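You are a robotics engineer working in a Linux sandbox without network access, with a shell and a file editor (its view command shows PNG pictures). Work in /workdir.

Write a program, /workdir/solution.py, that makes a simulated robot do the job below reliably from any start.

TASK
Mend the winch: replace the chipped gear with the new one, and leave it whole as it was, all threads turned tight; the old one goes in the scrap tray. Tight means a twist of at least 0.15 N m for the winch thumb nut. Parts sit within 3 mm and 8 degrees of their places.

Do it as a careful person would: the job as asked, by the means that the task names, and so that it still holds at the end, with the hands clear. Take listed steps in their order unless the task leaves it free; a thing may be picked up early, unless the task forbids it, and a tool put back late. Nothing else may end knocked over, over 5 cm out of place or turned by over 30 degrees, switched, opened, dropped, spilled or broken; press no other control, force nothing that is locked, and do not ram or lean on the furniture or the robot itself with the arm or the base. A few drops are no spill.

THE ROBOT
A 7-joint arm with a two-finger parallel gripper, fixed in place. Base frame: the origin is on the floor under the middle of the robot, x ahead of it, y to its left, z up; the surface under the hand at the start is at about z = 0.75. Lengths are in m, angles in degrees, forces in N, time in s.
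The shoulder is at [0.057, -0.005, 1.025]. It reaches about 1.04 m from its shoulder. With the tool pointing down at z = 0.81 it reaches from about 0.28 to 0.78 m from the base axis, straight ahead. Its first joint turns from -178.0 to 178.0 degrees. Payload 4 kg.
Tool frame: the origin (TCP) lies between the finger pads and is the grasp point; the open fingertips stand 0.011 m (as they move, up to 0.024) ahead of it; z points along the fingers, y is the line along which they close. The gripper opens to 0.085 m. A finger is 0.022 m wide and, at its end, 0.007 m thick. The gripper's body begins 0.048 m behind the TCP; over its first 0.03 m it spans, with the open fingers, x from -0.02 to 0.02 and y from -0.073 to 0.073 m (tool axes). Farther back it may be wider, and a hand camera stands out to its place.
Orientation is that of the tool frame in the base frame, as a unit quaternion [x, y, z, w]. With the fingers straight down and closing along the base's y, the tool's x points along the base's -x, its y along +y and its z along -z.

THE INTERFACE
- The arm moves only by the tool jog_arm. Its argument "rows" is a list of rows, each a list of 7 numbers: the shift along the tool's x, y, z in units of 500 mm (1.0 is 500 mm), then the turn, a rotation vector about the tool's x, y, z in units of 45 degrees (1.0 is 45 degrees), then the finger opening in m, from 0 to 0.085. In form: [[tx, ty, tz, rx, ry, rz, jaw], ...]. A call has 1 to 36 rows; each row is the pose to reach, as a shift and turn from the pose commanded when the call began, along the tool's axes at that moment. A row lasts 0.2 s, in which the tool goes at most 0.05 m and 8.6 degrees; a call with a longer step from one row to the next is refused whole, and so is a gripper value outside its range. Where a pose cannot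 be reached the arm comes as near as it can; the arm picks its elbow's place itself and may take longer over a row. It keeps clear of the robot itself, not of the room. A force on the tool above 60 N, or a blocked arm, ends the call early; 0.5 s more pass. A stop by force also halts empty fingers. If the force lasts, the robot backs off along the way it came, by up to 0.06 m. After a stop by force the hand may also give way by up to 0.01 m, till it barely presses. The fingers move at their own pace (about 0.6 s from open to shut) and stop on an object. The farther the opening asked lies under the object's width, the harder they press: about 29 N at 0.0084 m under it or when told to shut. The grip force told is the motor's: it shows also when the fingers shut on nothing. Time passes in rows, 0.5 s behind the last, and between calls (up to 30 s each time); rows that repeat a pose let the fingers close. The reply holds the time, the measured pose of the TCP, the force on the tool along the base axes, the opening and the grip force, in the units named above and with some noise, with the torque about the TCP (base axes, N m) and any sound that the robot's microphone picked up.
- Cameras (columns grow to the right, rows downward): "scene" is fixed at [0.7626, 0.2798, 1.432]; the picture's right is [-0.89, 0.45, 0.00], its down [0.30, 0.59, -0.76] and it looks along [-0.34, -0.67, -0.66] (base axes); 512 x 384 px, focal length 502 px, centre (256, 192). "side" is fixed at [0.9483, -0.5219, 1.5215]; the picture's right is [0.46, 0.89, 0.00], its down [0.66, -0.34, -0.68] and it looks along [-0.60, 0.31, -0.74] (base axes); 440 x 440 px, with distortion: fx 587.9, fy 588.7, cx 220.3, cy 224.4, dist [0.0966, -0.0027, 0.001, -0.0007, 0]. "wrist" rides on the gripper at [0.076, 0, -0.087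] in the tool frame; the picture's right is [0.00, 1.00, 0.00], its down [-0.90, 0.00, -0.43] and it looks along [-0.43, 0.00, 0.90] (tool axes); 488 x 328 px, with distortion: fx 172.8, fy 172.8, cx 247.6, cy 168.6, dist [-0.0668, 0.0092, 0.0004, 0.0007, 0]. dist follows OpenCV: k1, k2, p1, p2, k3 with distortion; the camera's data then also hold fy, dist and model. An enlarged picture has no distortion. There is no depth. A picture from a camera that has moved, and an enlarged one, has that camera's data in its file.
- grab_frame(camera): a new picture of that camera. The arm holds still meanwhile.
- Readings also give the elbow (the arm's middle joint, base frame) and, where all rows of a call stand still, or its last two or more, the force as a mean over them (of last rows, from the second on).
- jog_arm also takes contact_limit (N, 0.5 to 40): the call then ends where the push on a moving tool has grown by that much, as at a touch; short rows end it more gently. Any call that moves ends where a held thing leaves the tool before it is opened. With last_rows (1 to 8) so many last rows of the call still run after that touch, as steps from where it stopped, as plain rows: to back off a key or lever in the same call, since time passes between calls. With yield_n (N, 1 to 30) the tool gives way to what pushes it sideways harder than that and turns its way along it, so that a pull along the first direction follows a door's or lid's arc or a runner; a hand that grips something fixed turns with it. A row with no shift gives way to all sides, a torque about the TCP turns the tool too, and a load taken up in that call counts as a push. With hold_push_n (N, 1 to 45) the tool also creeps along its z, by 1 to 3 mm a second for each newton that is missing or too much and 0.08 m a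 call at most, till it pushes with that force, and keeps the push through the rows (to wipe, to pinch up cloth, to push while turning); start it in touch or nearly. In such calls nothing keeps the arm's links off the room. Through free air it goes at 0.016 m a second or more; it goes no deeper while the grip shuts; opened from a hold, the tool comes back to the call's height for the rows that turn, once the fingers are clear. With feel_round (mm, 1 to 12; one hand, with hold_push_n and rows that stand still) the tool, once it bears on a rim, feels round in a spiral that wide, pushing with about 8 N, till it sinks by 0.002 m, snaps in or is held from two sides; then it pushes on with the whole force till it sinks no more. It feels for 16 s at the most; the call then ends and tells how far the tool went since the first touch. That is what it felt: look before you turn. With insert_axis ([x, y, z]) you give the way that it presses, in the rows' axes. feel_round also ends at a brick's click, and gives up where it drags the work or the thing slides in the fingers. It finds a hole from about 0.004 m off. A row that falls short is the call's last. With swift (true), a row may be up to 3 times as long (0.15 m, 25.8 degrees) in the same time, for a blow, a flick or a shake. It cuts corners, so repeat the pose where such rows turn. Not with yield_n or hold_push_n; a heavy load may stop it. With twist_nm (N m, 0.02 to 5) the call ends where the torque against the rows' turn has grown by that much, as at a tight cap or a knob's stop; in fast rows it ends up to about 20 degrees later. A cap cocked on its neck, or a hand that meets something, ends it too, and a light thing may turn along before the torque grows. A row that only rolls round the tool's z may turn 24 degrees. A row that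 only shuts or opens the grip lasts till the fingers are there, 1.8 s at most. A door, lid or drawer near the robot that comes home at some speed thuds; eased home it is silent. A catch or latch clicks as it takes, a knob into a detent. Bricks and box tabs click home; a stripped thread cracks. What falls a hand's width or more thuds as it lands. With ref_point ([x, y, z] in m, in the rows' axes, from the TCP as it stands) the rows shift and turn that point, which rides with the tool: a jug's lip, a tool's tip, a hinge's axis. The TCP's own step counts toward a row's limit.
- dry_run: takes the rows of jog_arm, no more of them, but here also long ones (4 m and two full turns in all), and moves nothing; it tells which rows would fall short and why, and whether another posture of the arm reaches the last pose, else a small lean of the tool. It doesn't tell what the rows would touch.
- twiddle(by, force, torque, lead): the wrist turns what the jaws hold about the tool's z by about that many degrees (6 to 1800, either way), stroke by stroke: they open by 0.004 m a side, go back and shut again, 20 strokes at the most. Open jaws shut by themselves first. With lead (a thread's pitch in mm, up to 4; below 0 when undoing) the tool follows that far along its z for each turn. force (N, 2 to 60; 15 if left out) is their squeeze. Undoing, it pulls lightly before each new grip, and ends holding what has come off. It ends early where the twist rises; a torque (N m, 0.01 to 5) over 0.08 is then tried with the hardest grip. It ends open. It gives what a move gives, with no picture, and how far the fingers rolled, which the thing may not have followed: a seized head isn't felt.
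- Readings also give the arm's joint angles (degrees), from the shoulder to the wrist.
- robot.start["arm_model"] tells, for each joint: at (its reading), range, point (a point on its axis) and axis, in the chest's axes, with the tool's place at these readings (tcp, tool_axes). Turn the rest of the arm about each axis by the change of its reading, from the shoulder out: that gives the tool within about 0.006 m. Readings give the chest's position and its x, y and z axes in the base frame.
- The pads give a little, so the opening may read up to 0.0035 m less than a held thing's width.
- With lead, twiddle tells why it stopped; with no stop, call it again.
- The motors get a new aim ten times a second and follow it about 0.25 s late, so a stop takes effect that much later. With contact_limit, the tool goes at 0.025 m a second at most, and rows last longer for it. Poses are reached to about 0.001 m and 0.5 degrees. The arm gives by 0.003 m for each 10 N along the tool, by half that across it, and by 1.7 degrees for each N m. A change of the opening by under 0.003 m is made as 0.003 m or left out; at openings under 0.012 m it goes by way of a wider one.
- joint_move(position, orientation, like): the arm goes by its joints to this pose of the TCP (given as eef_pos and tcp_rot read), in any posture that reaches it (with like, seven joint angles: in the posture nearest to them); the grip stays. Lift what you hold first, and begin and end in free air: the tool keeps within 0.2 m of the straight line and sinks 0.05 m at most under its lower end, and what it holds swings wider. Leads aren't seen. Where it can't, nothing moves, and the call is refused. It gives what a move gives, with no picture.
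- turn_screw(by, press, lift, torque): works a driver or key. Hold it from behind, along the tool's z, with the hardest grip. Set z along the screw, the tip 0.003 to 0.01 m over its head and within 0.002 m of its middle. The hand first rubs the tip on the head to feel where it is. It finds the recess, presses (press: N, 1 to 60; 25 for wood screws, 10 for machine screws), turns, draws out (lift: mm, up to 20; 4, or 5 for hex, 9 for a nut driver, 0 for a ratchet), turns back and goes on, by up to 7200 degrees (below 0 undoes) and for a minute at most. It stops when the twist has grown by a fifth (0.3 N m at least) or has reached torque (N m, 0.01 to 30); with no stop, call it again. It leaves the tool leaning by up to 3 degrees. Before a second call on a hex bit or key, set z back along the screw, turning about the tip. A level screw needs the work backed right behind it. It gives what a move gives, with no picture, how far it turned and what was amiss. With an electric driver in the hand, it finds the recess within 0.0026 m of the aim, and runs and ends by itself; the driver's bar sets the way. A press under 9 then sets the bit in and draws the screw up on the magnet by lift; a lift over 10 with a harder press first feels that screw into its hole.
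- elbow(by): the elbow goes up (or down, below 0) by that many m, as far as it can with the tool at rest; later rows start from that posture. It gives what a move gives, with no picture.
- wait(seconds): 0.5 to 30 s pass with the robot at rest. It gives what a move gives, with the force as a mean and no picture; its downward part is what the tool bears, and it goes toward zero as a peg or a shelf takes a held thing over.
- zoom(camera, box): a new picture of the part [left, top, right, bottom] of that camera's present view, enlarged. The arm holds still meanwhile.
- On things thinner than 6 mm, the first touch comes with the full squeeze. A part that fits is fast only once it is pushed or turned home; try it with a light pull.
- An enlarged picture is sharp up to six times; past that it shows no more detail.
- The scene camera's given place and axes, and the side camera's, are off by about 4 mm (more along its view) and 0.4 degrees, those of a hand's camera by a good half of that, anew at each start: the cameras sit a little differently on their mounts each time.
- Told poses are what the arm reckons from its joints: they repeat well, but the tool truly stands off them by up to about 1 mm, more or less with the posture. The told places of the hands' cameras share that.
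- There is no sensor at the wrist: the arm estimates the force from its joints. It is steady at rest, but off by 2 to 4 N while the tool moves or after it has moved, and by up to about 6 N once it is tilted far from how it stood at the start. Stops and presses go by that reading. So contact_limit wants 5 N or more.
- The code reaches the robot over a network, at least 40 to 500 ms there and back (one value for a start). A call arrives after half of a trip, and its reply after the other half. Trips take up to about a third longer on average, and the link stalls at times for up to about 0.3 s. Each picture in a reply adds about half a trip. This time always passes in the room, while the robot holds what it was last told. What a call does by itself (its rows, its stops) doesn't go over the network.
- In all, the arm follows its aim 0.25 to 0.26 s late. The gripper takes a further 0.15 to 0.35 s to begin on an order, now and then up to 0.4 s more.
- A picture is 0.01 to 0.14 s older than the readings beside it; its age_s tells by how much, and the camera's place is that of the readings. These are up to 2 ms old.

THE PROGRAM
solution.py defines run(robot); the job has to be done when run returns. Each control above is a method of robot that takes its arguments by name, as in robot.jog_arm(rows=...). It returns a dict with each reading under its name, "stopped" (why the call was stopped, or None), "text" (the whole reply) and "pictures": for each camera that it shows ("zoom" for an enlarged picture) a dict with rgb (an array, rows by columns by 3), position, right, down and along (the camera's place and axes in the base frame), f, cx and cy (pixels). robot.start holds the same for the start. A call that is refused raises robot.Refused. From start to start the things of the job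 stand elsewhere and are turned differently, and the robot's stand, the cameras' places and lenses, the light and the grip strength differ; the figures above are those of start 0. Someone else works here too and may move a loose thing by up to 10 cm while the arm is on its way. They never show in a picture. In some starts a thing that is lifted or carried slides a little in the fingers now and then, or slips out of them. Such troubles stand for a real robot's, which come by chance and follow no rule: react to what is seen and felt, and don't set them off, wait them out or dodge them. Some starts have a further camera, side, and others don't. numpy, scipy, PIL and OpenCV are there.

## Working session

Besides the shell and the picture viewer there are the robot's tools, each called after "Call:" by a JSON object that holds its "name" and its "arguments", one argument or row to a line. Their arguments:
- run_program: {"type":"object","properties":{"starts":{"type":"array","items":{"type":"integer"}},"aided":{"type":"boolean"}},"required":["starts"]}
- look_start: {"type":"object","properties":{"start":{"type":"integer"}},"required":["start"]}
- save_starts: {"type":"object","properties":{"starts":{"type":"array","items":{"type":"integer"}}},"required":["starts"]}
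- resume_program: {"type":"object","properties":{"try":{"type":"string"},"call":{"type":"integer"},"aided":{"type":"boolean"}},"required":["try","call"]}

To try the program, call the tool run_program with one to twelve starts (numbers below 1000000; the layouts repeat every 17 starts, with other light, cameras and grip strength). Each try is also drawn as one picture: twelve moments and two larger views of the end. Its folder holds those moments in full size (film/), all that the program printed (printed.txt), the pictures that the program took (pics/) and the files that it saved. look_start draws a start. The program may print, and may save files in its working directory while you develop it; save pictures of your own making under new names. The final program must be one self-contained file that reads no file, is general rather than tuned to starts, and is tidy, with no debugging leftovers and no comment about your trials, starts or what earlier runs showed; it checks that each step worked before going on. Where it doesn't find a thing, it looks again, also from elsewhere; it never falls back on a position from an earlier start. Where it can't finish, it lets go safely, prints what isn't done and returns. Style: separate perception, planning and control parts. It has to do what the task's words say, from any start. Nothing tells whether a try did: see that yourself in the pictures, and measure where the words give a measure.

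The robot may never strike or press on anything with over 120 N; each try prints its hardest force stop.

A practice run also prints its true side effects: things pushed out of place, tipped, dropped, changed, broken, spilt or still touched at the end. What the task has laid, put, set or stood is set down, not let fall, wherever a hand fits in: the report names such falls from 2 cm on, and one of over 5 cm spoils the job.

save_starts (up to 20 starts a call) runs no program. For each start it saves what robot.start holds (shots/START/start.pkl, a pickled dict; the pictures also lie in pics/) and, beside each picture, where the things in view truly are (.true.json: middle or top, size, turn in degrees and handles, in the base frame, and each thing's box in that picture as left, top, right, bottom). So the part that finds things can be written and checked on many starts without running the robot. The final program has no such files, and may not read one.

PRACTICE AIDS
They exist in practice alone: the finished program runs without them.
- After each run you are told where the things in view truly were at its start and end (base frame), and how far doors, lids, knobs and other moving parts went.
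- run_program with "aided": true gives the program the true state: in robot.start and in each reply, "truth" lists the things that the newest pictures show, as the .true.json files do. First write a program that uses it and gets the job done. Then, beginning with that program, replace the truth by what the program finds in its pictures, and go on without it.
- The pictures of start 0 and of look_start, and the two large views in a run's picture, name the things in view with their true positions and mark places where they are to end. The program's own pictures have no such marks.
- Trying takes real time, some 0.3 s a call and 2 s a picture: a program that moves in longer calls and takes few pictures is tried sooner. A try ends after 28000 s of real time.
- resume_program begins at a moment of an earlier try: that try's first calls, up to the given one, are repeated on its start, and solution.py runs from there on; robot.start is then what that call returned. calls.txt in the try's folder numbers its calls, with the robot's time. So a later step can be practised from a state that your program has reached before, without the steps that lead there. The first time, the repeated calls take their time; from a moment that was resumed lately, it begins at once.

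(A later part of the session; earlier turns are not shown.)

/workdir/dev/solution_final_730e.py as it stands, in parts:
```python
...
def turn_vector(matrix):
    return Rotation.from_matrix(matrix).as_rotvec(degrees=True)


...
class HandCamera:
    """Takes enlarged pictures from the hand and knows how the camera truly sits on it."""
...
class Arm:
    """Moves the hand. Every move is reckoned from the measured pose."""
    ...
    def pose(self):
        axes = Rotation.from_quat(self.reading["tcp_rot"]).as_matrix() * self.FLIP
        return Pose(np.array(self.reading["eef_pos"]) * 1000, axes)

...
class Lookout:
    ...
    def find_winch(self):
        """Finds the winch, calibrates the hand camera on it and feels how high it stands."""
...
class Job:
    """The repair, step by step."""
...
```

```bash
cd /workdir; sed -n 1335,1482p solution.py; sed -n 1551,1692p solution.py
```

```text
                    tried.append(place)
                    if self.inspect(thing, place):
                        return
            views = None
        raise Trouble(f"the {thing.name} is nowhere to be seen")

    def spot_tray(self, views):
        """Finds the scrap tray in the views. True if it shows."""
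        bench = self.bench
        bench.tray.lost = True
        match, pose = find_tray(views, likely_places(bench, bench.tray, views), bench.z, bench.solids())
        if match > 0.55:
            bench.tray.pose, bench.tray.lost = pose, False
        return not bench.tray.lost

    def inspect(self, part, place):
        """Looks closely at a place from all round. True if the part is there, however it lies."""
        bench, half, fits = self.bench, part.shape.radius + 30, []
        for _ in range(2):
            space = place + lattice([-half, half], [-half, half], [0, 30])
            views = self.look_round(np.r_[place[:2], bench.z + LOOK_HEIGHT], space, 15)
            pose, match, share = find_lying(views, part.shape, place, bench.solids(part), bench.z)
            fits.append((pose, match, share))
            aim, place = place, pose(part.shape.middle)
            if match < 0.4 or level_distance(aim, place) < 25:
                break
        pose, match, share = max(fits, key=lambda fit: fit[1] + fit[2])
        part.lost = match < 0.5 or match + share < 1.15
        if not part.lost:
            bench.place(part, pose)
        return not part.lost

    def locate(self, part, surely_upright=True):
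        """Measures a part from over the place where it is thought to be."""
        if surely_upright and part.pose.tilt < 1:
            view = self.look(part.pose(part.shape.corners), 12)
            reach = (2, 2, 0) if part.mounted else (7, 7, 0)
            pose, share = pinpoint(view, part.shape, part.pose, self.bench.solids(part), STANDING, reach)
            if share > 0.6:
                return self.bench.place(part, pose)
        if not self.inspect(part, part.pose(part.shape.middle)):
            raise Trouble(f"the {part.name} is not where it was")

    def tell_gears_apart(self, gear):
        """Makes sure, from over it, that a gear on the bench is the one that it is taken for."""
        bench, view = self.bench, self.look(gear.pose(GEAR.corners))
        found = bench.old if scarred_share(view, gear.pose, bench.solids(gear)) > 0.1 else bench.new
        if found is not gear:
            bench.place(found, gear.pose)
            raise Trouble(f"what was taken for the {gear.name} is the {found.name}")

    def remeasure(self, fixture):
        """Measures the winch, or its motor's pinion, anew if it shows clearly."""
        view = self.look(fixture.pose(fixture.shape.corners))
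        slack = STANDING if fixture is self.bench.motor else NEARLY_KNOWN
        pose, share = pinpoint(view, fixture.shape, fixture.pose, self.bench.solids(fixture), slack, (2, 2, 0))
        if share > 0.5:
            fixture.pose = pose

    def height_on_pin(self, part):
        """How far above its seat a part stands, seen from over it; None if it does not show there."""
        seat = self.bench.seat(part)
        view = self.look(seat(part.shape.corners), 16)
        pose, share = pinpoint(view, part.shape, seat.moved(UP * 3), self.bench.solids(part), ON_A_PIN, (0, 0, 6))
        return pose.p[2] - seat.p[2] if share > 0.5 else None

    def check_grip(self):
        """Measures how the held part sits in the fingers now."""
        part = self.bench.held
        view = self.camera.look((self.arm.pose * part.grip)(part.shape.corners), 10)
        grip, share = measure_grip(view, part.shape, part.grip)
        if share < 0.45:
            raise Trouble(f"the {part.name} does not show clearly in the fingers")
        part.grip = grip


class Job:
    """The repair, step by step."""

    TRIES = 6
    STROKE = 2 * WRIST_RANGE
    TIGHT = 0.2  # N m, a third more than is asked for

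    def __init__(self, robot):
        self.robot, self.arm, self.bench = robot, Arm(robot), Bench()
        self.eyes = Lookout(robot, self.arm, self.bench)

    def steps(self):
        bench = self.bench
        return [("find the winch", self.eyes.find_winch), ("look over the bench", self.eyes.survey),
                *((f"take off the {part.name}", self.park, part) for part in (*bench.nuts, bench.bar, bench.drum)),
                ("put the chipped gear in the scrap tray", self.scrap, bench.old),
                *((f"fit the {part.name}", self.fit, part) for part in (bench.new, bench.drum, bench.bar)),
                *((f"screw the {nut.name} on tight", self.screw_on, nut) for nut in bench.nuts),
                ("check that the chipped gear is still in the tray", self.check_scrap)]

    def run(self):
        steps = self.steps()
        while steps and self.attempt(*steps[0]):
            steps.pop(0)
        try:
            self.free_the_hand()
        except (Trouble, self.robot.Refused) as trouble:
            print(f"Trouble while taking the hand clear: {trouble}")
        print("Not done: " + "; ".join(step[0] for step in steps) if steps else "The winch is mended.")

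    def attempt(self, name, action, *parts):
        """Does a step. After any trouble the hand is freed and the step's part is sought afresh."""
        for tries in range(self.TRIES):
            try:
                if tries:
                    self.free_the_hand()
                    for part in parts:
                        part.lost = True
                    if not self.bench.winch.lost:
                        self.eyes.survey()
                action(*parts)
                print(f"Done: {name}")
                return True
            except (Trouble, self.robot.Refused) as trouble:
                print(f"Trouble while trying to {name}: {trouble}")
        return False

    def free_the_hand(self):
        """Sets down what is still held and takes the hand clear."""
        part = self.bench.held
        if part and self.arm.load_width:
            self.set_aside()
        elif part:
            self.let_go()
            part.lost = True
        self.retreat()

    # ------------------------------------------------------------------------------- getting about

    def retreat(self):
        """Draws the empty hand back along its fingers, and up to where it is free."""
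        hand = self.arm.pose
        free = self.bench.z + FREE_HEIGHT + fingertip_depth(0)
        if hand.p[2] < free - 2 or hand.tilt > 8:
            back = hand * Pose(UP * np.clip(free - hand.p[2], 0, 30))
            top = back.at_height(max(free, back.p[2]))
            self.arm.go(back, top, Pose.upright(within_reach(top.p), top.yaw), step=25)

    def hover(self, hand):
        """Takes the empty hand to over a pose."""
        self.arm.go(*plan_crossing(self.bench, self.arm.pose, hand, hand_skin(0), FREE_HEIGHT))

    def put_down(self, hand, floor):
        """From over a pose of the hand, lowers the held part onto a floor, lets go and looks at it."""
        arm, part = self.arm, self.bench.held
        if arm.feel_to(hand.p[2] + 8, 9) > 0 or abs(arm.press(hand.p[2])) > 8:
            self.bench.keep_off((hand * part.grip).p)
            raise Trouble(f"the {part.name} did not come to rest where it should")
        self.let_go()
        if part.pose.tilt < 8:
            part.pose = Pose.upright(part.pose.p, part.pose.yaw).at_height(floor)
        self.retreat()
        self.eyes.locate(part, surely_upright=part.grip.tilt < 8 and hand.tilt < 8)

    def set_aside(self):
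        hand = plan_parking(self.bench, self.arm.pose)
        if hand is None:
            raise Trouble("there is no free place on the bench")
        self.carry(hand.moved(UP * CARRY_HEIGHT))
        self.put_down(hand, self.bench.z)

    def park(self, part):
        if not self.bench.stands_on_bench(part):
            self.take(part)
            self.set_aside()

    def scrap(self, gear):
        """Sets the gear down in the tray, having checked from over it that the tray has not moved."""
        bench = self.bench
        self.take(gear)
        for _ in range(3):
            aim = bench.tray.pose(UP * TRAY_FLOOR)
            wrist = np.clip(wrist_angle(self.arm.pose), -WRIST_RANGE, WRIST_RANGE)
            hand = Pose.upright(aim + UP * gear.grip_z, bearing(aim) + wrist)
            self.carry(hand.moved(UP * (CARRY_HEIGHT - TRAY_FLOOR)))
            if not self.eyes.spot_tray([self.eyes.look()]):
                raise Trouble("the scrap tray is not where it was")
            if level_distance(bench.tray.pose.p, aim) < 8:
                self.put_down(hand, aim[2])
                if not bench.in_tray(gear):
                    raise Trouble(f"the {gear.name} is not in the tray")
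                return
        raise Trouble("the scrap tray does not stay put")

    def check_scrap(self):
        self.eyes.survey()
        if not self.bench.in_tray(self.bench.old):
            self.scrap(self.bench.old)

    # ------------------------------------------------------------------------- work on the winch

    def fit(self, part):
        """Puts a gear or the bar on its seat, and looks that it stays there."""
        bench = self.bench
        if part.shape is GEAR:
            self.hover(Pose.upright(bench.seat(part).p, work_yaw(bench.winch.pose)))
            self.eyes.remeasure(bench.motor)
        self.put_on_pin(part, 0)
        self.retreat()
        self.eyes.locate(part)
        if not part.mounted or part.pose.p[2] > bench.seat(part).p[2] + 2.5:
            raise Trouble(f"the {part.name} is not on its seat")

    def put_on_pin(self, part, rest):
        """Takes a part, slides it down its pin to the height over its seat where it rests, and lets go."""
        bench, arm = self.bench, self.arm
        tip = part.pin_z - part.seat.p[2] - rest
        self.take(part)
        self.eyes.check_grip()
        for _ in range(3):
            hand = plan_seating(bench, arm.pose).moved(UP * rest)
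            self.carry(hand.moved(UP * (tip + 6)))
            arm.settle(hand.moved(UP * (tip + 6)), part.grip.p, tries=2)
            gap = arm.press(hand.p[2])
            if gap > tip - 4:
                arm.feel_for_hole()
                gap = arm.press(hand.p[2])
            if part.shape in (GEAR, DRUM) and 2 < gap < 12:
                gap = self.ease_into_mesh(hand)
            if abs(gap) > 2:
                self.eyes.check_grip()
            seat = bench.seat(part).moved(UP * rest)
            off = (arm.pose * part.grip).p - seat.p
            if off[2] < 2 and np.linalg.norm(off) < 6:
                self.let_go()
                return bench.place(part, Pose.upright(seat.p, part.pose.yaw))
            self.eyes.remeasure(bench.winch)
            self.draw_out(max(tip - off[2] - 3, 1))
        raise Trouble(f"the {part.name} does not go on")

    def ease_into_mesh(self, hand):
        """Turns a gear that rests on the teeth of its mate, pushing lightly, till it drops in."""
        self.arm.roll(16, 0, 1.5, hold_push_n=4)
        return self.arm.press(hand.p[2])

    def stroke(self, nut, centre, angle):
        """Grips a nut at one end of the wrist's range and turns it; the fingers stay shut."""
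        arm, start, width = self.arm, -np.sign(angle) * WRIST_RANGE, nut.holds[0].width
        arm.roll(start - arm.wrist, width + JAW_CLEARANCE)
        arm.go(Pose.upright(centre, bearing(centre) + start))
        if not arm.roll(angle, 0) or abs(arm.opening - width) > 3.5:
            arm.set_jaw(width + JAW_CLEARANCE)
            raise Trouble(f"the fingers could not turn the {nut.name}")

    def unscrew(self, nut, centre):
        """Turns a nut till a light pull shows it to be off the thread, and keeps hold of it."""
        arm, lead = self.arm, THREAD_PITCH * self.STROKE / 360
        left = max(THREAD_LENGTH - (nut.pose.p[2] - self.bench.seat(nut).p[2]), 0)
        risen = 0.0
        for _ in range(int(left / lead) + 5):
            self.stroke(nut, centre + UP * risen, self.STROKE)
            risen = min(risen + lead, left)
            if risen == left:
                if arm.nudge(5) > 2.2:
                    nut.pose = Pose(arm.pose.p - UP * nut.grip_z, nut.pose.R)
                    return
                arm.nudge(-5)
        arm.set_jaw(nut.holds[0].width + JAW_CLEARANCE)
        raise Trouble(f"the {nut.name} does not come off")

    def screw_on(self, nut):
        """Runs a nut down its stud, turns it tight, and looks that it is down on the bar."""
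        bench, arm = self.bench, self.arm
        self.put_on_pin(nut, THREAD_LENGTH)
        centre = bench.seat(nut)(UP * nut.grip_z)
        for left in np.arange(THREAD_LENGTH / THREAD_PITCH * 360, 0, -self.STROKE):
            self.stroke(nut, centre + UP * (left / 360 * THREAD_PITCH - 0.4), -min(self.STROKE, left + 60))
        arm.set_jaw(nut.width + JAW_CLEARANCE)
        arm.settle(Pose.upright(centre, bearing(centre) + 30))
        tight = any(arm.twist_tight(self.TIGHT) for _ in range(4))
        arm.set_jaw(nut.width + JAW_CLEARANCE)
        bench.place(nut, bench.seat(nut))
        self.retreat()
        if not tight:
            raise Trouble(f"the {nut.name} is not tight")
        height = self.eyes.height_on_pin(nut)
        if height is None or abs(height) > 2:
            self.eyes.inspect(nut, nut.pose(nut.shape.middle))
            if nut.lost or not nut.mounted or nut.pose.p[2] > bench.seat(nut).p[2] + 2:
                raise Trouble(f"the {nut.name} is not down on the bar")


def run(robot):
    Job(robot).run()
```

```bash
cd /workdir; cat > solution.py <<'E'
def run(robot):
    print(robot.start["text"][:700]); print(robot.start.get("stopped"))
E
```

```text
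(no output)
```

Call:
{"name": "resume_program", "arguments": {
  "try": "033_start11906",
  "call": 24
}}

```text
start 11906: the program ran to its end; ended at 47 s after 0 calls; force stops 0; side effects: winch bar is still touched; picture: runs/035_start11906/film.png
truly, at the start (base frame, m): new gear middle [0.31, -0.354, 0.764], turned 88.0 degrees; drum gear middle [0.268, -0.495, 0.8], turned -180.0 degrees; bridge bar middle [0.292, -0.495, 0.821], turned -180.0 degrees; winch thumb nut middle [0.364, -0.495, 0.833], turned -180.0 degrees; winch thumb nut middle [0.22, -0.495, 0.833], turned -180.0 degrees; chipped gear middle [0.304, -0.495, 0.8], turned -180.0 degrees; scrap tray top [0.096, -0.5, 0.754], turned -111.0 degrees; scrap tray middle [0.096, -0.5, 0.762], turned -111.0 degrees; red holder lead middle [-0.114, -0.626, 0.751]; large pulley middle [-0.044, -0.665, 0.751], turned 167.0 degrees; drive belt middle [-0.044, -0.67, 0.751]; round motor middle [-0.016, -0.696, 0.756], turned -180.0 degrees; black holder lead middle [-0.136, -0.655, 0.751]; flat-sided motor middle [-0.065, -0.708, 0.757], turned 174.0 degrees; battery holder middle [-0.105, -0.706, 0.757], turned 172.0 degrees; large motor clip middle [-0.016, -0.73, 0.755], turned -180.0 degrees
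truly, at the end (base frame, m): new gear middle [0.31, -0.354, 0.764], turned 88.0 degrees; drum gear middle [0.268, -0.495, 0.8], turned -180.0 degrees; bridge bar middle [0.292, -0.495, 0.821], turned 180.0 degrees; winch thumb nut middle [0.364, -0.495, 0.833], turned -180.0 degrees; winch thumb nut middle [0.22, -0.495, 0.833], turned -180.0 degrees; chipped gear middle [0.304, -0.495, 0.8], turned -180.0 degrees; scrap tray top [0.096, -0.5, 0.754], turned -111.0 degrees; dynamo crank middle [0.387, -0.607, 0.818], turned to 0.0 degrees (shut 0.0, open 360.0); hand dynamo middle [0.42, -0.61, 0.773], turned 175.0 degrees; scrap tray middle [0.096, -0.5, 0.762], turned -111.0 degrees; propeller middle [0.271, -0.739, 0.81], turned -172.0 degrees; fan switch middle [0.177, -0.763, 0.776], turned to -14.0 degrees (shut -14.0, open 14.0); fan second spring middle [0.212, -0.776, 0.768], slid to 0.0084 (shut 0.0, open 0.009); battery fan model middle [0.235, -0.785, 0.786], turned -172.0 degrees; double-a battery middle [0.23, -0.798, 0.768], turned -82.0 degrees; double-a battery middle [0.216, -0.804, 0.768], turned 98.0 degrees
truly, parts that move: dynamo crank turns from 0 (shut) to 360 (open) degrees: 0 at the start, 0 to 0 on the way, 0 at the end; fan switch turns from -14 (shut) to 14 (open) degrees: -14 at the start, -14 to -14 on the way, -14 at the end; lamp head turns from 0 (shut) to 60 (open) degrees: -0 at the start, -0 to -0 on the way, -0 at the end; fan second spring slides from 0 (shut) to 9 (open) mm: 8.4 at the start, 8.4 to 8.4 on the way, 8.4 at the end
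time: 47.0
eef_pos: [0.2921, -0.4968, 0.8504]
tcp_rot: [1.0, 0.006, 0.001, -0.001]
force: [1.3, 1.5, 1.7]
torque: [-0.01, 0.19, 0.1]
opening: 0.0
grasp_force: 34.1
joint angles: [-75.1, 44.5, -17.9, 80.0, 14.6, 57.8, 54.9]
elbow: [0.1299, -0.285, 1.3259]
joints allow a turn about the tool's z of: [280.0, -150.0]
chest position: [0.0001, 0.0, 1.0249]
chest axes: [[1.0, 0.0, 0.0], [0.0, 1.0, 0.0], [0.0, 0.0, 1.0]]
stopped in row 4: the force on the tool changed by as much as was asked; the commanded pose now lies on the row's line, as far along as the tool got
stopped in row 4: the force on the tool changed by as much as was asked; the commanded pose now lies on the row's line, as far along as the tool got
```

Call:
{"name": "resume_program", "arguments": {
  "try": "033_start11906",
  "call": 25
}}

```text
start 11906: the program ran to its end; ended at 48 s after 0 calls; force stops 0; side effects: winch bar is still touched; picture: runs/036_start11906/film.png
truly, at the start (base frame, m): new gear middle [0.31, -0.354, 0.764], turned 88.0 degrees; drum gear middle [0.268, -0.495, 0.8], turned -180.0 degrees; bridge bar middle [0.292, -0.495, 0.821], turned -180.0 degrees; winch thumb nut middle [0.364, -0.495, 0.833], turned -180.0 degrees; winch thumb nut middle [0.22, -0.495, 0.833], turned -180.0 degrees; chipped gear middle [0.304, -0.495, 0.8], turned -180.0 degrees; scrap tray top [0.096, -0.5, 0.754], turned -111.0 degrees; scrap tray middle [0.096, -0.5, 0.762], turned -111.0 degrees; red holder lead middle [-0.114, -0.626, 0.751]; large pulley middle [-0.044, -0.665, 0.751], turned 167.0 degrees; drive belt middle [-0.044, -0.67, 0.751]; round motor middle [-0.016, -0.696, 0.756], turned -180.0 degrees; black holder lead middle [-0.136, -0.655,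 0.751]; flat-sided motor middle [-0.065, -0.708, 0.757], turned 174.0 degrees; battery holder middle [-0.105, -0.706, 0.757], turned 172.0 degrees; large motor clip middle [-0.016, -0.73, 0.755], turned -180.0 degrees
truly, at the end (base frame, m): new gear middle [0.31, -0.354, 0.764], turned 88.0 degrees; drum gear middle [0.268, -0.495, 0.8], turned -180.0 degrees; bridge bar middle [0.292, -0.495, 0.821], turned 180.0 degrees; winch thumb nut middle [0.364, -0.495, 0.833], turned -180.0 degrees; winch thumb nut middle [0.22, -0.495, 0.833], turned -180.0 degrees; chipped gear middle [0.304, -0.495, 0.8], turned -180.0 degrees; scrap tray top [0.096, -0.5, 0.754], turned -111.0 degrees; dynamo crank middle [0.387, -0.607, 0.818], turned to 0.0 degrees (shut 0.0, open 360.0); hand dynamo middle [0.42, -0.61, 0.773], turned 175.0 degrees; scrap tray middle [0.096, -0.5, 0.762], turned -111.0 degrees; propeller middle [0.271, -0.739, 0.81], turned -172.0 degrees; fan switch middle [0.177, -0.763, 0.776], turned to -14.0 degrees (shut -14.0, open 14.0); fan second spring middle [0.212, -0.776, 0.768], slid to 0.0084 (shut 0.0, open 0.009); battery fan model middle [0.235, -0.785, 0.786], turned -172.0 degrees; double-a battery middle [0.23, -0.798, 0.768], turned -82.0 degrees; double-a battery middle [0.216, -0.804, 0.768], turned 98.0 degrees
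truly, parts that move: dynamo crank turns from 0 (shut) to 360 (open) degrees: 0 at the start, 0 to 0 on the way, 0 at the end; fan switch turns from -14 (shut) to 14 (open) degrees: -14 at the start, -14 to -14 on the way, -14 at the end; fan second spring slides from 0 (shut) to 9 (open) mm: 8.4 at the start, 8.4 to 8.4 on the way, 8.4 at the end
time: 48.3
eef_pos: [0.2919, -0.4968, 0.8504]
tcp_rot: [1.0, 0.006, 0.001, -0.001]
force: [0.9, 1.5, 1.5]
torque: [-0.08, 0.17, 0.08]
opening: 0.0
grasp_force: 34.1
joint angles: [-75.1, 44.5, -17.8, 80.0, 14.5, 57.8, 54.9]
elbow: [0.1299, -0.285, 1.3259]
joints allow a turn about the tool's z of: [280.0, -150.0]
chest position: [0.0001, 0.0, 1.0249]
chest axes: [[1.0, 0.0, 0.0], [0.0, 1.0, 0.0], [0.0, 0.0, 1.0]]
stopped in row 3: the force on the tool changed by as much as was asked; the commanded pose now lies on the row's line, as far along as the tool got
stopped in row 3: the force on the tool changed by as much as was asked; the commanded pose now lies on the row's line, as far along as the tool got
```

Call:
{"name": "resume_program", "arguments": {
  "try": "033_start11906",
  "call": 26
}}

```text
start 11906: the program ran to its end; ended at 49 s after 0 calls; force stops 0; side effects: none; picture: runs/037_start11906/film.png
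truly, at the start (base frame, m): new gear middle [0.31, -0.354, 0.764], turned 88.0 degrees; drum gear middle [0.268, -0.495, 0.8], turned -180.0 degrees; bridge bar middle [0.292, -0.495, 0.821], turned -180.0 degrees; winch thumb nut middle [0.364, -0.495, 0.833], turned -180.0 degrees; winch thumb nut middle [0.22, -0.495, 0.833], turned -180.0 degrees; chipped gear middle [0.304, -0.495, 0.8], turned -180.0 degrees; scrap tray top [0.096, -0.5, 0.754], turned -111.0 degrees; scrap tray middle [0.096, -0.5, 0.762], turned -111.0 degrees; red holder lead middle [-0.114, -0.626, 0.751]; large pulley middle [-0.044, -0.665, 0.751], turned 167.0 degrees; drive belt middle [-0.044, -0.67, 0.751]; round motor middle [-0.016, -0.696, 0.756], turned -180.0 degrees; black holder lead middle [-0.136, -0.655, 0.751]; flat-sided motor middle [-0.065, -0.708, 0.757], turned 174.0 degrees; battery holder middle [-0.105, -0.706, 0.757], turned 172.0 degrees; large motor clip middle [-0.016, -0.73, 0.755], turned -180.0 degrees
truly, at the end (base frame, m): new gear middle [0.31, -0.354, 0.764], turned 88.0 degrees; drum gear middle [0.268, -0.495, 0.8], turned -180.0 degrees; bridge bar middle [0.292, -0.495, 0.821], turned 180.0 degrees; winch thumb nut middle [0.364, -0.495, 0.833], turned -180.0 degrees; winch thumb nut middle [0.22, -0.495, 0.833], turned -180.0 degrees; chipped gear middle [0.304, -0.495, 0.8], turned -180.0 degrees; scrap tray top [0.096, -0.5, 0.754], turned -111.0 degrees; dynamo crank middle [0.387, -0.607, 0.818], turned to 0.0 degrees (shut 0.0, open 360.0); hand dynamo middle [0.42, -0.61, 0.773], turned 175.0 degrees; scrap tray middle [0.096, -0.5, 0.762], turned -111.0 degrees; propeller middle [0.271, -0.739, 0.81], turned -172.0 degrees; fan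 switch middle [0.177, -0.763, 0.776], turned to -14.0 degrees (shut -14.0, open 14.0); fan second spring middle [0.212, -0.776, 0.768], slid to 0.0084 (shut 0.0, open 0.009); battery fan model middle [0.235, -0.785, 0.786], turned -172.0 degrees; double-a battery middle [0.23, -0.798, 0.768], turned -82.0 degrees; propeller middle [0.391, -0.808, 0.812], turned 138.0 degrees
truly, parts that move: dynamo crank turns from 0 (shut) to 360 (open) degrees: 0 at the start, 0 to 0 on the way, 0 at the end; fan switch turns from -14 (shut) to 14 (open) degrees: -14 at the start, -14 to -14 on the way, -14 at the end; fan second spring slides from 0 (shut) to 9 (open) mm: 8.4 at the start, 8.4 to 8.4 on the way, 8.4 at the end
time: 49.0
eef_pos: [0.2926, -0.4978, 0.8846]
tcp_rot: [1.0, 0.011, 0.001, 0.0]
force: [0.5, 0.6, -0.2]
torque: [0.0, 0.02, -0.01]
opening: 0.0
grasp_force: 34.2
joint angles: [-75.2, 42.1, -18.4, 77.6, 13.7, 62.4, 56.1]
elbow: [0.1259, -0.273, 1.3379]
joints allow a turn about the tool's z of: [280.0, -150.0]
chest position: [0.0001, 0.0, 1.0249]
chest axes: [[1.0, 0.0, 0.0], [0.0, 1.0, 0.0], [0.0, 0.0, 1.0]]
None
```

```bash
cd /workdir; cp dev/solution_final_730e.py solution.py; md5sum solution.py
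```

```text
730eda70c378da2c4f5730d1a48c471c  solution.py
```

```bash
cd /workdir; grep -n "^class HandCamera" -A82 solution.py; grep -n "^def fingertip_depth" -A6 solution.py; grep -n "^BENCH_Z\|^NUT_Z\|NUT_Z *=\|NUT_Z,\|^STANDING\|^NEARLY" solution.py; grep -n "def set_whole_winch" -A16 solution.py
```

```text
748:class HandCamera:
749-    """Takes enlarged pictures from the hand and knows how the camera truly sits on it."""
750-
751-    def __init__(self, robot, arm):
752-        self.robot, self.arm = robot, arm
753-        self.frame = robot.start["pictures"]["wrist"]
754-        self.size = np.array(self.frame["rgb"].shape[1::-1], float)
755-        self.mount = arm.pose.inv() * camera_pose(self.frame)
756-        self.correction = Pose()
757-
758-    def look(self, points=None, margin=10):
759-        """A view that just holds the points and a margin in mm; with none, all there is to see."""
760-        middle, size = self.size / 2, self.size
761-        if points is not None:
762-            local = (self.arm.pose * self.mount).inv()(points)
763-            local[:, 2] = np.maximum(local[:, 2], 0.6 * np.linalg.norm(local[:, :2], axis=1))
764-            pixels = cv2.projectPoints(local, np.zeros(3), np.zeros(3), lens_matrix(self.frame),
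765-                                       np.array(self.frame.get("dist", np.zeros(5)), float))[0][:, 0]
766-            extent = np.ptp(pixels, axis=0) + 2 * margin * self.frame["f"] / local[:, 2].mean()
767-            size = self.size * np.clip((extent / self.size).max(), 1 / 6, 1)
768-            middle = np.clip((pixels.min(0) + pixels.max(0)) / 2, size / 2, self.size - size / 2)
769-        reply = self.robot.zoom(camera="wrist", box=np.r_[middle - size / 2, middle + size / 2].tolist())
770-        view = View(reply["pictures"]["zoom"], self.correction)
771-        view.hand = view.told * self.mount.inv()
772-        view.blockers = [(hand_shape(round(self.arm.opening)), view.hand)]
773-        return view
774-
775-    def calibrate(self, views, winch):
776-        """Finds the mount's error from views of the whole winch, all round and from two heights.
777-        Gives the winch's pose and the share of its edges that show."""
778-        apart = [pinpoint(view, WHOLE_WINCH, winch, (), LEVEL, (9, 9, 4))[0] for view in views]
779-        winch = Pose.upright(np.mean([pose.p for pose in apart], axis=0),
780-                             winch.yaw + np.mean([wrap(pose.yaw - winch.yaw) for pose in apart]))
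781-        shifts = [(winch.p - pose.p) @ view.pose.R for pose, view in zip(apart, views)]
782-        rest = Pose(np.mean(shifts, axis=0))
783-        for _ in range(2):
784-            self.correction = self.correction * rest
785-            for view in views:
786-                view.pose = view.told * self.correction
787-            winch, share, rest = fit_edges(views, WHOLE_WINCH, winch, LEVEL, mount_slack=CAMERA_MOUNT)
788-        self.correction = self.correction * rest
789-        return winch, share
790-
791-    def raise_by(self, height):
792-        """Moves the camera along the hand, the one error that views from all round cannot show."""
793-        self.correction = self.correction.moved(self.mount.R.T @ UP * height)
794-
795-
796-# ======================================================================================= planning
797-
798-FREE_HEIGHT = 116.0  # the empty hand travels this far over the bench
799-LOOK_HEIGHT = 145.0  # of the TCP, for a close look at the bench
800-CARRY_HEIGHT = 36.0  # a part is carried low, but over anything loose that may have been moved
801-CLUTTER_HEIGHT = 110.0  # taken for everything on the bench that is not known
802-SHOULDER = np.array([57.0, -3.0, 1025.0])
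803-UPPER_ARM, FOREARM, HAND_LENGTH = 421.0, 314.0, 310.0
804-REACH = (280.0, 722.0)  # from the shoulder to the wrist
805-WRIST_RANGE = 150.0
806-LEANS = np.vstack([lattice([0], np.arange(-66, 43, 6), [0]), lattice([-46, 46], [0], [0])])  # that the bench allows
807-
808-
809-def wrist_angle(hand):
810-    """About what the last joint reads at a pose of the hand."""
811-    return wrap(hand.yaw - bearing(hand.p))
812-
813-
814-def reachable(points, hand):
815-    """At which of the points the arm can hold the TCP, with the hand turned as it is."""
816-    wrists = points + HAND_LENGTH * hand.R[:, 2] - SHOULDER
817-    distances = np.linalg.norm(wrists, axis=-1)
818-    droop = np.arccos(np.clip((distances ** 2 + FOREARM ** 2 - UPPER_ARM ** 2) / (2 * distances * FOREARM), -1, 1))
819-    slope = np.arcsin(wrists[..., 2] / distances) - droop
820-    outward = unit(wrists * [1, 1, 0]) @ hand.R[:, 2]
821-    bend = np.degrees(np.arccos(-np.cos(slope) * outward - np.sin(slope) * hand.R[2, 2]))
822-    return ((REACH[0] < distances) & (distances < REACH[1]) & (bend < 110)
823-            & (np.abs(wrap(hand.yaw - bearing(points.T))) <= WRIST_RANGE - 0.35 * hand.tilt))
824-
825-
826-def within_reach(points, spare=0.0):
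827-    """The nearest points at the same heights that the upright hand can get to."""
828-    offsets = points + UP * HAND_LENGTH - SHOULDER
829-    distances = np.linalg.norm(offsets[..., :2], axis=-1, keepdims=True)
830-    wanted = np.clip(distances, REACH[0] + spare, np.sqrt(REACH[1] ** 2 - offsets[..., 2:] ** 2) - spare)
293:def fingertip_depth(opening):
294-    """How far the fingertips stand out beyond the TCP."""
295-    return float(np.interp(opening, [13, 26, 45, 65, 85], [24.3, 23.8, 21.9, 17.8, 11.0]))
296-
297-
298-@lru_cache(maxsize=None)
299-def hand_shape(opening):
228:DECK_Z, BAR_Z, NUT_Z, SHAFT_TIP_Z, STUD_TIP_Z = 36.0, 66.0, 76.0, 72.6, 90.0
233:BENCH_Z = 750.0  # roughly; the true height is felt
259:                             + [(NUT, x, NUT_Z, True) for x in STUDS_X])
324:STANDING = np.array([3, 3, 0.02, 0.01, 0.01, 3])
327:NEARLY_KNOWN = np.array([1.5, 1.5, 0.3, 0.01, 0.01, 0.5])
867:    def set_whole_winch(self, pose):
868-        self.winch.pose, self.winch.lost, self.z, self.origin = pose, False, pose.p[2], pose.p[:2] - self.HALF
869-        for part in (self.motor, self.old, self.drum, self.bar, *self.nuts):
870-            part.pose, part.lost, part.mounted = self.seat(part), False, True
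871-
872-    def place(self, part, pose):
873-        """Notes where a part was found: on its pin, upright on the bench, or some other way."""
874-        on_winch = self.seat(part).inv() * pose
875-        part.mounted = bool(np.linalg.norm(on_winch.p[:2]) < 2.5 and on_winch.tilt < 5
876-                            and -3 < on_winch.p[2] < part.pin_z - part.seat.p[2]
877-                            and (part.shape is not BAR or abs(on_winch.yaw) < 2))
878-        if part.mounted:
879-            pose = Pose.upright(pose.p, pose.yaw)
880-        elif pose.tilt < 8 and abs(pose.p[2] - self.z) < 2.5:
881-            pose = Pose.upright(pose.p, pose.yaw).at_height(self.z)
882-        part.pose, part.lost = pose, False
883-
```

```bash
cd /workdir; grep -n "^def fit_\|^def refine\|^def align\|^def pinpoint\|^def find_whole_winch\|^def edge" solution.py; grep -n "^def find_whole_winch" -A40 solution.py; grep -h "press" runs/0[0-3]*/full.txt 2>/dev/null | head -0; for f in runs/*/full.txt; do echo -n "$(basename $(dirname $f)) "; grep -m1 " press " $f | awk '{print $4}'; done | awk 'NF==2' | tr '\n' ';'
```

```text
521:def fit_edges(views, shape, guess, slack, solids=(), mount_slack=np.full(6, 1e-4)):
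602:def find_whole_winch(view):
631:def pinpoint(view, shape, guess, solids, slack=STANDING, reach=(7, 7, 0)):
602:def find_whole_winch(view):
603-    """The best (match, pose) of the whole winch in a view, by way of its two nuts."""
604-    score = colour_score([view], WHOLE_WINCH, (), BENCH_Z)
605-    nuts = [view.hit(middle, BENCH_Z + NUT_Z + 10) for middle, area in view.blobs(NUT.colour) if area > 12]
606-    guesses = [Pose.upright((one + other) / 2, bearing(one - other)).at_height(BENCH_Z)
607-               for one, other in itertools.permutations(nuts, 2)
608-               if abs(np.linalg.norm(one - other) - np.ptp(STUDS_X)) < 20]
609-    return climb(score, max(guesses, key=score), np.eye(6)[[0, 1, 5]], (4, 2, 1)) if guesses else (0.0, None)
610-
611-
612-def yaw_choices(shape, pose, unknown):
613-    """The turns of a part about its own axis that are worth trying."""
614-    if shape is BAR and unknown:
615-        turns = np.r_[span(4, 0.8), span(4, 0.8) + 180]
616-    elif shape in (BAR, FRAME, WHOLE_WINCH):
617-        turns = span(2.4 if unknown else 0.8, 0.8)
618-    else:
619-        turns = {GEAR: span(7.5, 2.5), DRUM: span(7, 2.3), MOTOR: span(18, 3)}.get(shape, [0])
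620-    return [pose * Pose.turned(z=turn) for turn in turns]
621-
622-
623-def with_pinion_phase(views, shape, pose, solids):
624-    """A gear's wheel looks the same tooth after tooth; its pinion tells which tooth is which."""
625-    if shape is not GEAR:
626-        return pose
627-    turns = [pose * Pose.turned(z=turn) for turn in np.arange(-90, 90, 360 / WHEEL_TEETH)]
628-    return best_by_edges(views, Shape(GEAR.slabs[1:]), turns, solids)
629-
630-
631-def pinpoint(view, shape, guess, solids, slack=STANDING, reach=(7, 7, 0)):
632-    """The exact pose of an upright thing near a guess, and the share of its edges that show."""
633-    shifts = lattice(span(reach[0], 1), span(reach[1], 1), span(reach[2], 2))
634-    pose = best_by_edges([view], shape, yaw_choices(shape, guess, reach[0] > 2), solids, shifts)
635-    pose = with_pinion_phase([view], shape, fit_edges([view], shape, pose, slack, solids)[0], solids)
636-    return fit_edges([view], shape, pose, slack, solids)[:2]
637-
638-
639-def patch_middle(views, shape, near, solids, bench_z):
640-    """The middle of the largest body around a point that has the shape's colour in most views.
641-    Glare drops out, since it lies elsewhere in each. Seen from above, the body is somewhat too tall."""
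642-    across = span(shape.radius + 45, 3)
021_start13 0.82;022_start13 -4.74;022_start15 8.48;023_start16 7.33;023_start17 -1.10;023_start18 2.01;024_start19 2.08;024_start20 1.73;024_start21 0.52;024_start22 1.65;025_start23 -1.12;025_start24 1.83;027_start19 7.93;027_start23 2.08;030_start23 -0.47;030_start26 0.54;031_start27 3.29;031_start28 0.21;031_start29 -4.01;031_start30 -2.07;
```

```bash
cd /workdir; cat dev/solution_final_730e.py > solution.py; cat >> solution.py <<'E'


import pickle
class _Rec:
    def __init__(s, robot):
        s._r = robot; s.start = robot.start; s.Refused = robot.Refused; s._f = open('log.pkl', 'wb')
        pickle.dump(('start', {}, robot.start), s._f)
    def __getattr__(s, name):
        def call(**kw):
            r = getattr(s._r, name)(**kw); pickle.dump((name, kw, r), s._f); s._f.flush(); return r
        return call
def run(robot):
    np.set_printoptions(suppress=True, precision=2)
    job = Job(_Rec(robot))
    cal, press = HandCamera.calibrate, Arm.press
    def c(self, views, winch):
        r = cal(self, views, winch)
        print('rough', winch.p, round(winch.yaw, 1), 'fit', r[0].p, round(r[0].yaw, 2), round(r[1], 2), 'corr', self.correction.p, turn_vector(self.correction.R)); return r
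    def p(self, h, b):
        r = press(self, h, b); print('press', round(r, 2), 'at', self.pose.p); return r
    HandCamera.calibrate, Arm.press = c, p
    for _ in range(2):
        try:
            job.eyes.find_winch(); break
        except Trouble as t: print(t)
E
sed -n 505,600p dev/solution_final_730e.py; sed -n 320,335p dev/solution_final_730e.py
```

```text
            points, normals = view.visible_edges(shape, pose, solids)
            if len(points) < 20:
                continue
            stride = 1 + len(points) // 400
            x, y = normals[::stride].T
            points = (points[::stride] - pivot) @ spins.transpose(0, 2, 1) + pivot + shifts[:, None, None]
            pixels = np.clip(np.round(view.project(points)), 0, view.size - 1).astype(int)
            xx, xy, yy = np.moveaxis(slope[pixels[..., 1], pixels[..., 0]], -1, 0)
            across = np.maximum(xx * x * x + 2 * xy * x * y + yy * y * y, 0)
            scores += np.clip(np.sqrt(across) - np.sqrt(np.maximum(xx + yy - across, 0)), 0, 0.25).mean(-1)
        if scores.max() > max(best[0], 0):
            shift, turn = np.unravel_index(scores.argmax(), scores.shape)
            best = (scores.max(), Pose(pivot + shifts[shift], spins[turn] @ pose.R) * Pose(-shape.middle))
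    return best[1]


def fit_edges(views, shape, guess, slack, solids=(), mount_slack=np.full(6, 1e-4)):
    """Least-squares fit of a shape to the edges in the views. Gives its pose, the share of its
    edges that were found, and the correction of the camera's mount. The last unknown of the fit is
    how far bright things bleed into dark ones."""
    change, prior = np.zeros(13), np.diag(1 / np.r_[slack, mount_slack, 0.5] ** 2)
    pose, correction, views = guess, Pose(), [(copy.copy(view), view.pose) for view in views]
    for reach_mm in (1.2, 1.2, 0.8, 0.6, 0.5):
        normal, pull, found = prior.copy(), -prior @ change, [np.zeros(1)]
        for view, told in views:
            view.pose = told * correction
            points, normals = view.visible_edges(shape, pose, solids)
            if len(points) < 20:
                continue
            reach = max(reach_mm * view.scale(pose.p), 1.5)
            offsets, clarity, bright = view.nearest_edges(view.project(points), normals, reach)
            offsets -= bright * change[12]
            local = view.pose.inv()(points)
            flat = normals * view.focal / local[:, 2:]
            rates = np.c_[flat, -(flat * local[:, :2]).sum(1) / local[:, 2]]
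            outer = rates @ view.pose.R.T
            rows = np.c_[outer, np.radians(np.cross(points - pose.p, outer)),
                         -rates, -np.radians(np.cross(local, rates)), bright]
            weights = 0.5 * clarity / (1 + (offsets / (0.4 * reach)) ** 2)
            normal += rows.T @ (rows * weights[:, None])
            pull += rows.T @ (offsets * weights)
            found.append((clarity > 0.2) & (np.abs(offsets) < 0.6 * reach))
        change += np.linalg.solve(normal, pull)
        pose, correction = guess.moved(change[:3], change[3:6]), Pose().moved(change[6:9], change[9:12])
    return pose, np.concatenate(found).mean(), correction


def climb(score, pose, moves, scales):
    """Improves a pose by trying each move (shift and turn) both ways, in ever smaller steps."""
    best = score(pose)
    for scale in scales:
        for _ in range(6):
            before = best
            for move, sign in itertools.product(moves, (scale, -scale)):
                other = pose.moved(sign * move[:3], sign * move[3:])
                value = score(other)
                if value > best:
                    best, pose = value, other
            if best == before:
                break
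    return best, pose


def colour_score(views, shape, solids, floor):
    """A function that tells how well a pose of the shape matches the colours in the views."""
    covered = [view.covered(solids, floor) & ~view.unexplained(shape.colour, solids) for view in views]

    def score(pose):
        matches, shares = np.array([view.overlap(shape, pose, mask) for view, mask in zip(views, covered)]).T
        return matches @ shares / max(shares.sum(), 0.5)
    return score


def sightings(views, shape, floor, solids):
    """Places where the views show a patch that suits the shape, as (place, how many views do)."""
    groups = []
    for view in views:
        for middle, area in view.blobs(shape.colour, solids):
            place = view.hit(middle, floor + 12)
            if 0.1 < area / view.scale(place) ** 2 / shape.footprint < 4:
                near = [group for group in groups if level_distance(np.mean(group, axis=0), place) < 30]
                if near:
                    near[0].append(place)
                else:
                    groups.append([place])
    return [(np.mean(group, axis=0), min(len(group), len(views))) for group in groups]


def find_tray(views, places, floor, solids):
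    """The best (match, pose) of the scrap tray at any of the places."""
    score = colour_score(views, TRAY, solids, floor)
    guesses = [max((Pose.upright(place, yaw).at_height(floor) for yaw in range(0, 180, 10)), key=score)
               * Pose.turned(z=quarter) for place in places for quarter in (0, 90)]
    return max((climb(score, guess, np.eye(6)[[0, 1, 5]], (8, 4, 2, 1)) for guess in guesses if score(guess) > 0.12),
               key=lambda item: item[0], default=(0.0, None))

        "green": (128, 32, 0.24), "blue": (219, 13, 0.33)}
LABELS = {colour: number for number, colour in enumerate([None, *HUES, "white"])}

# How far a fit may stray from its guess, as (x, y, z, turns about x, y, z).
STANDING = np.array([3, 3, 0.02, 0.01, 0.01, 3])
ON_A_PIN = np.array([0.3, 0.3, 3, 0.01, 0.01, 3])
IN_THE_HAND = np.array([3, 0.5, 3, 0.3, 4, 3])
NEARLY_KNOWN = np.array([1.5, 1.5, 0.3, 0.01, 0.01, 0.5])
LEVEL = np.array([5, 5, 5, 0.05, 0.05, 3])
ANY_WAY = np.array([3, 3, 3, 5, 5, 5])
CAMERA_MOUNT = np.array([2, 2, 2, 0.25, 0.25, 0.25])
STILL = np.zeros((1, 3))


def camera_pose(picture):
    axes = np.array([picture["right"], picture["down"], picture["along"]]).T
```

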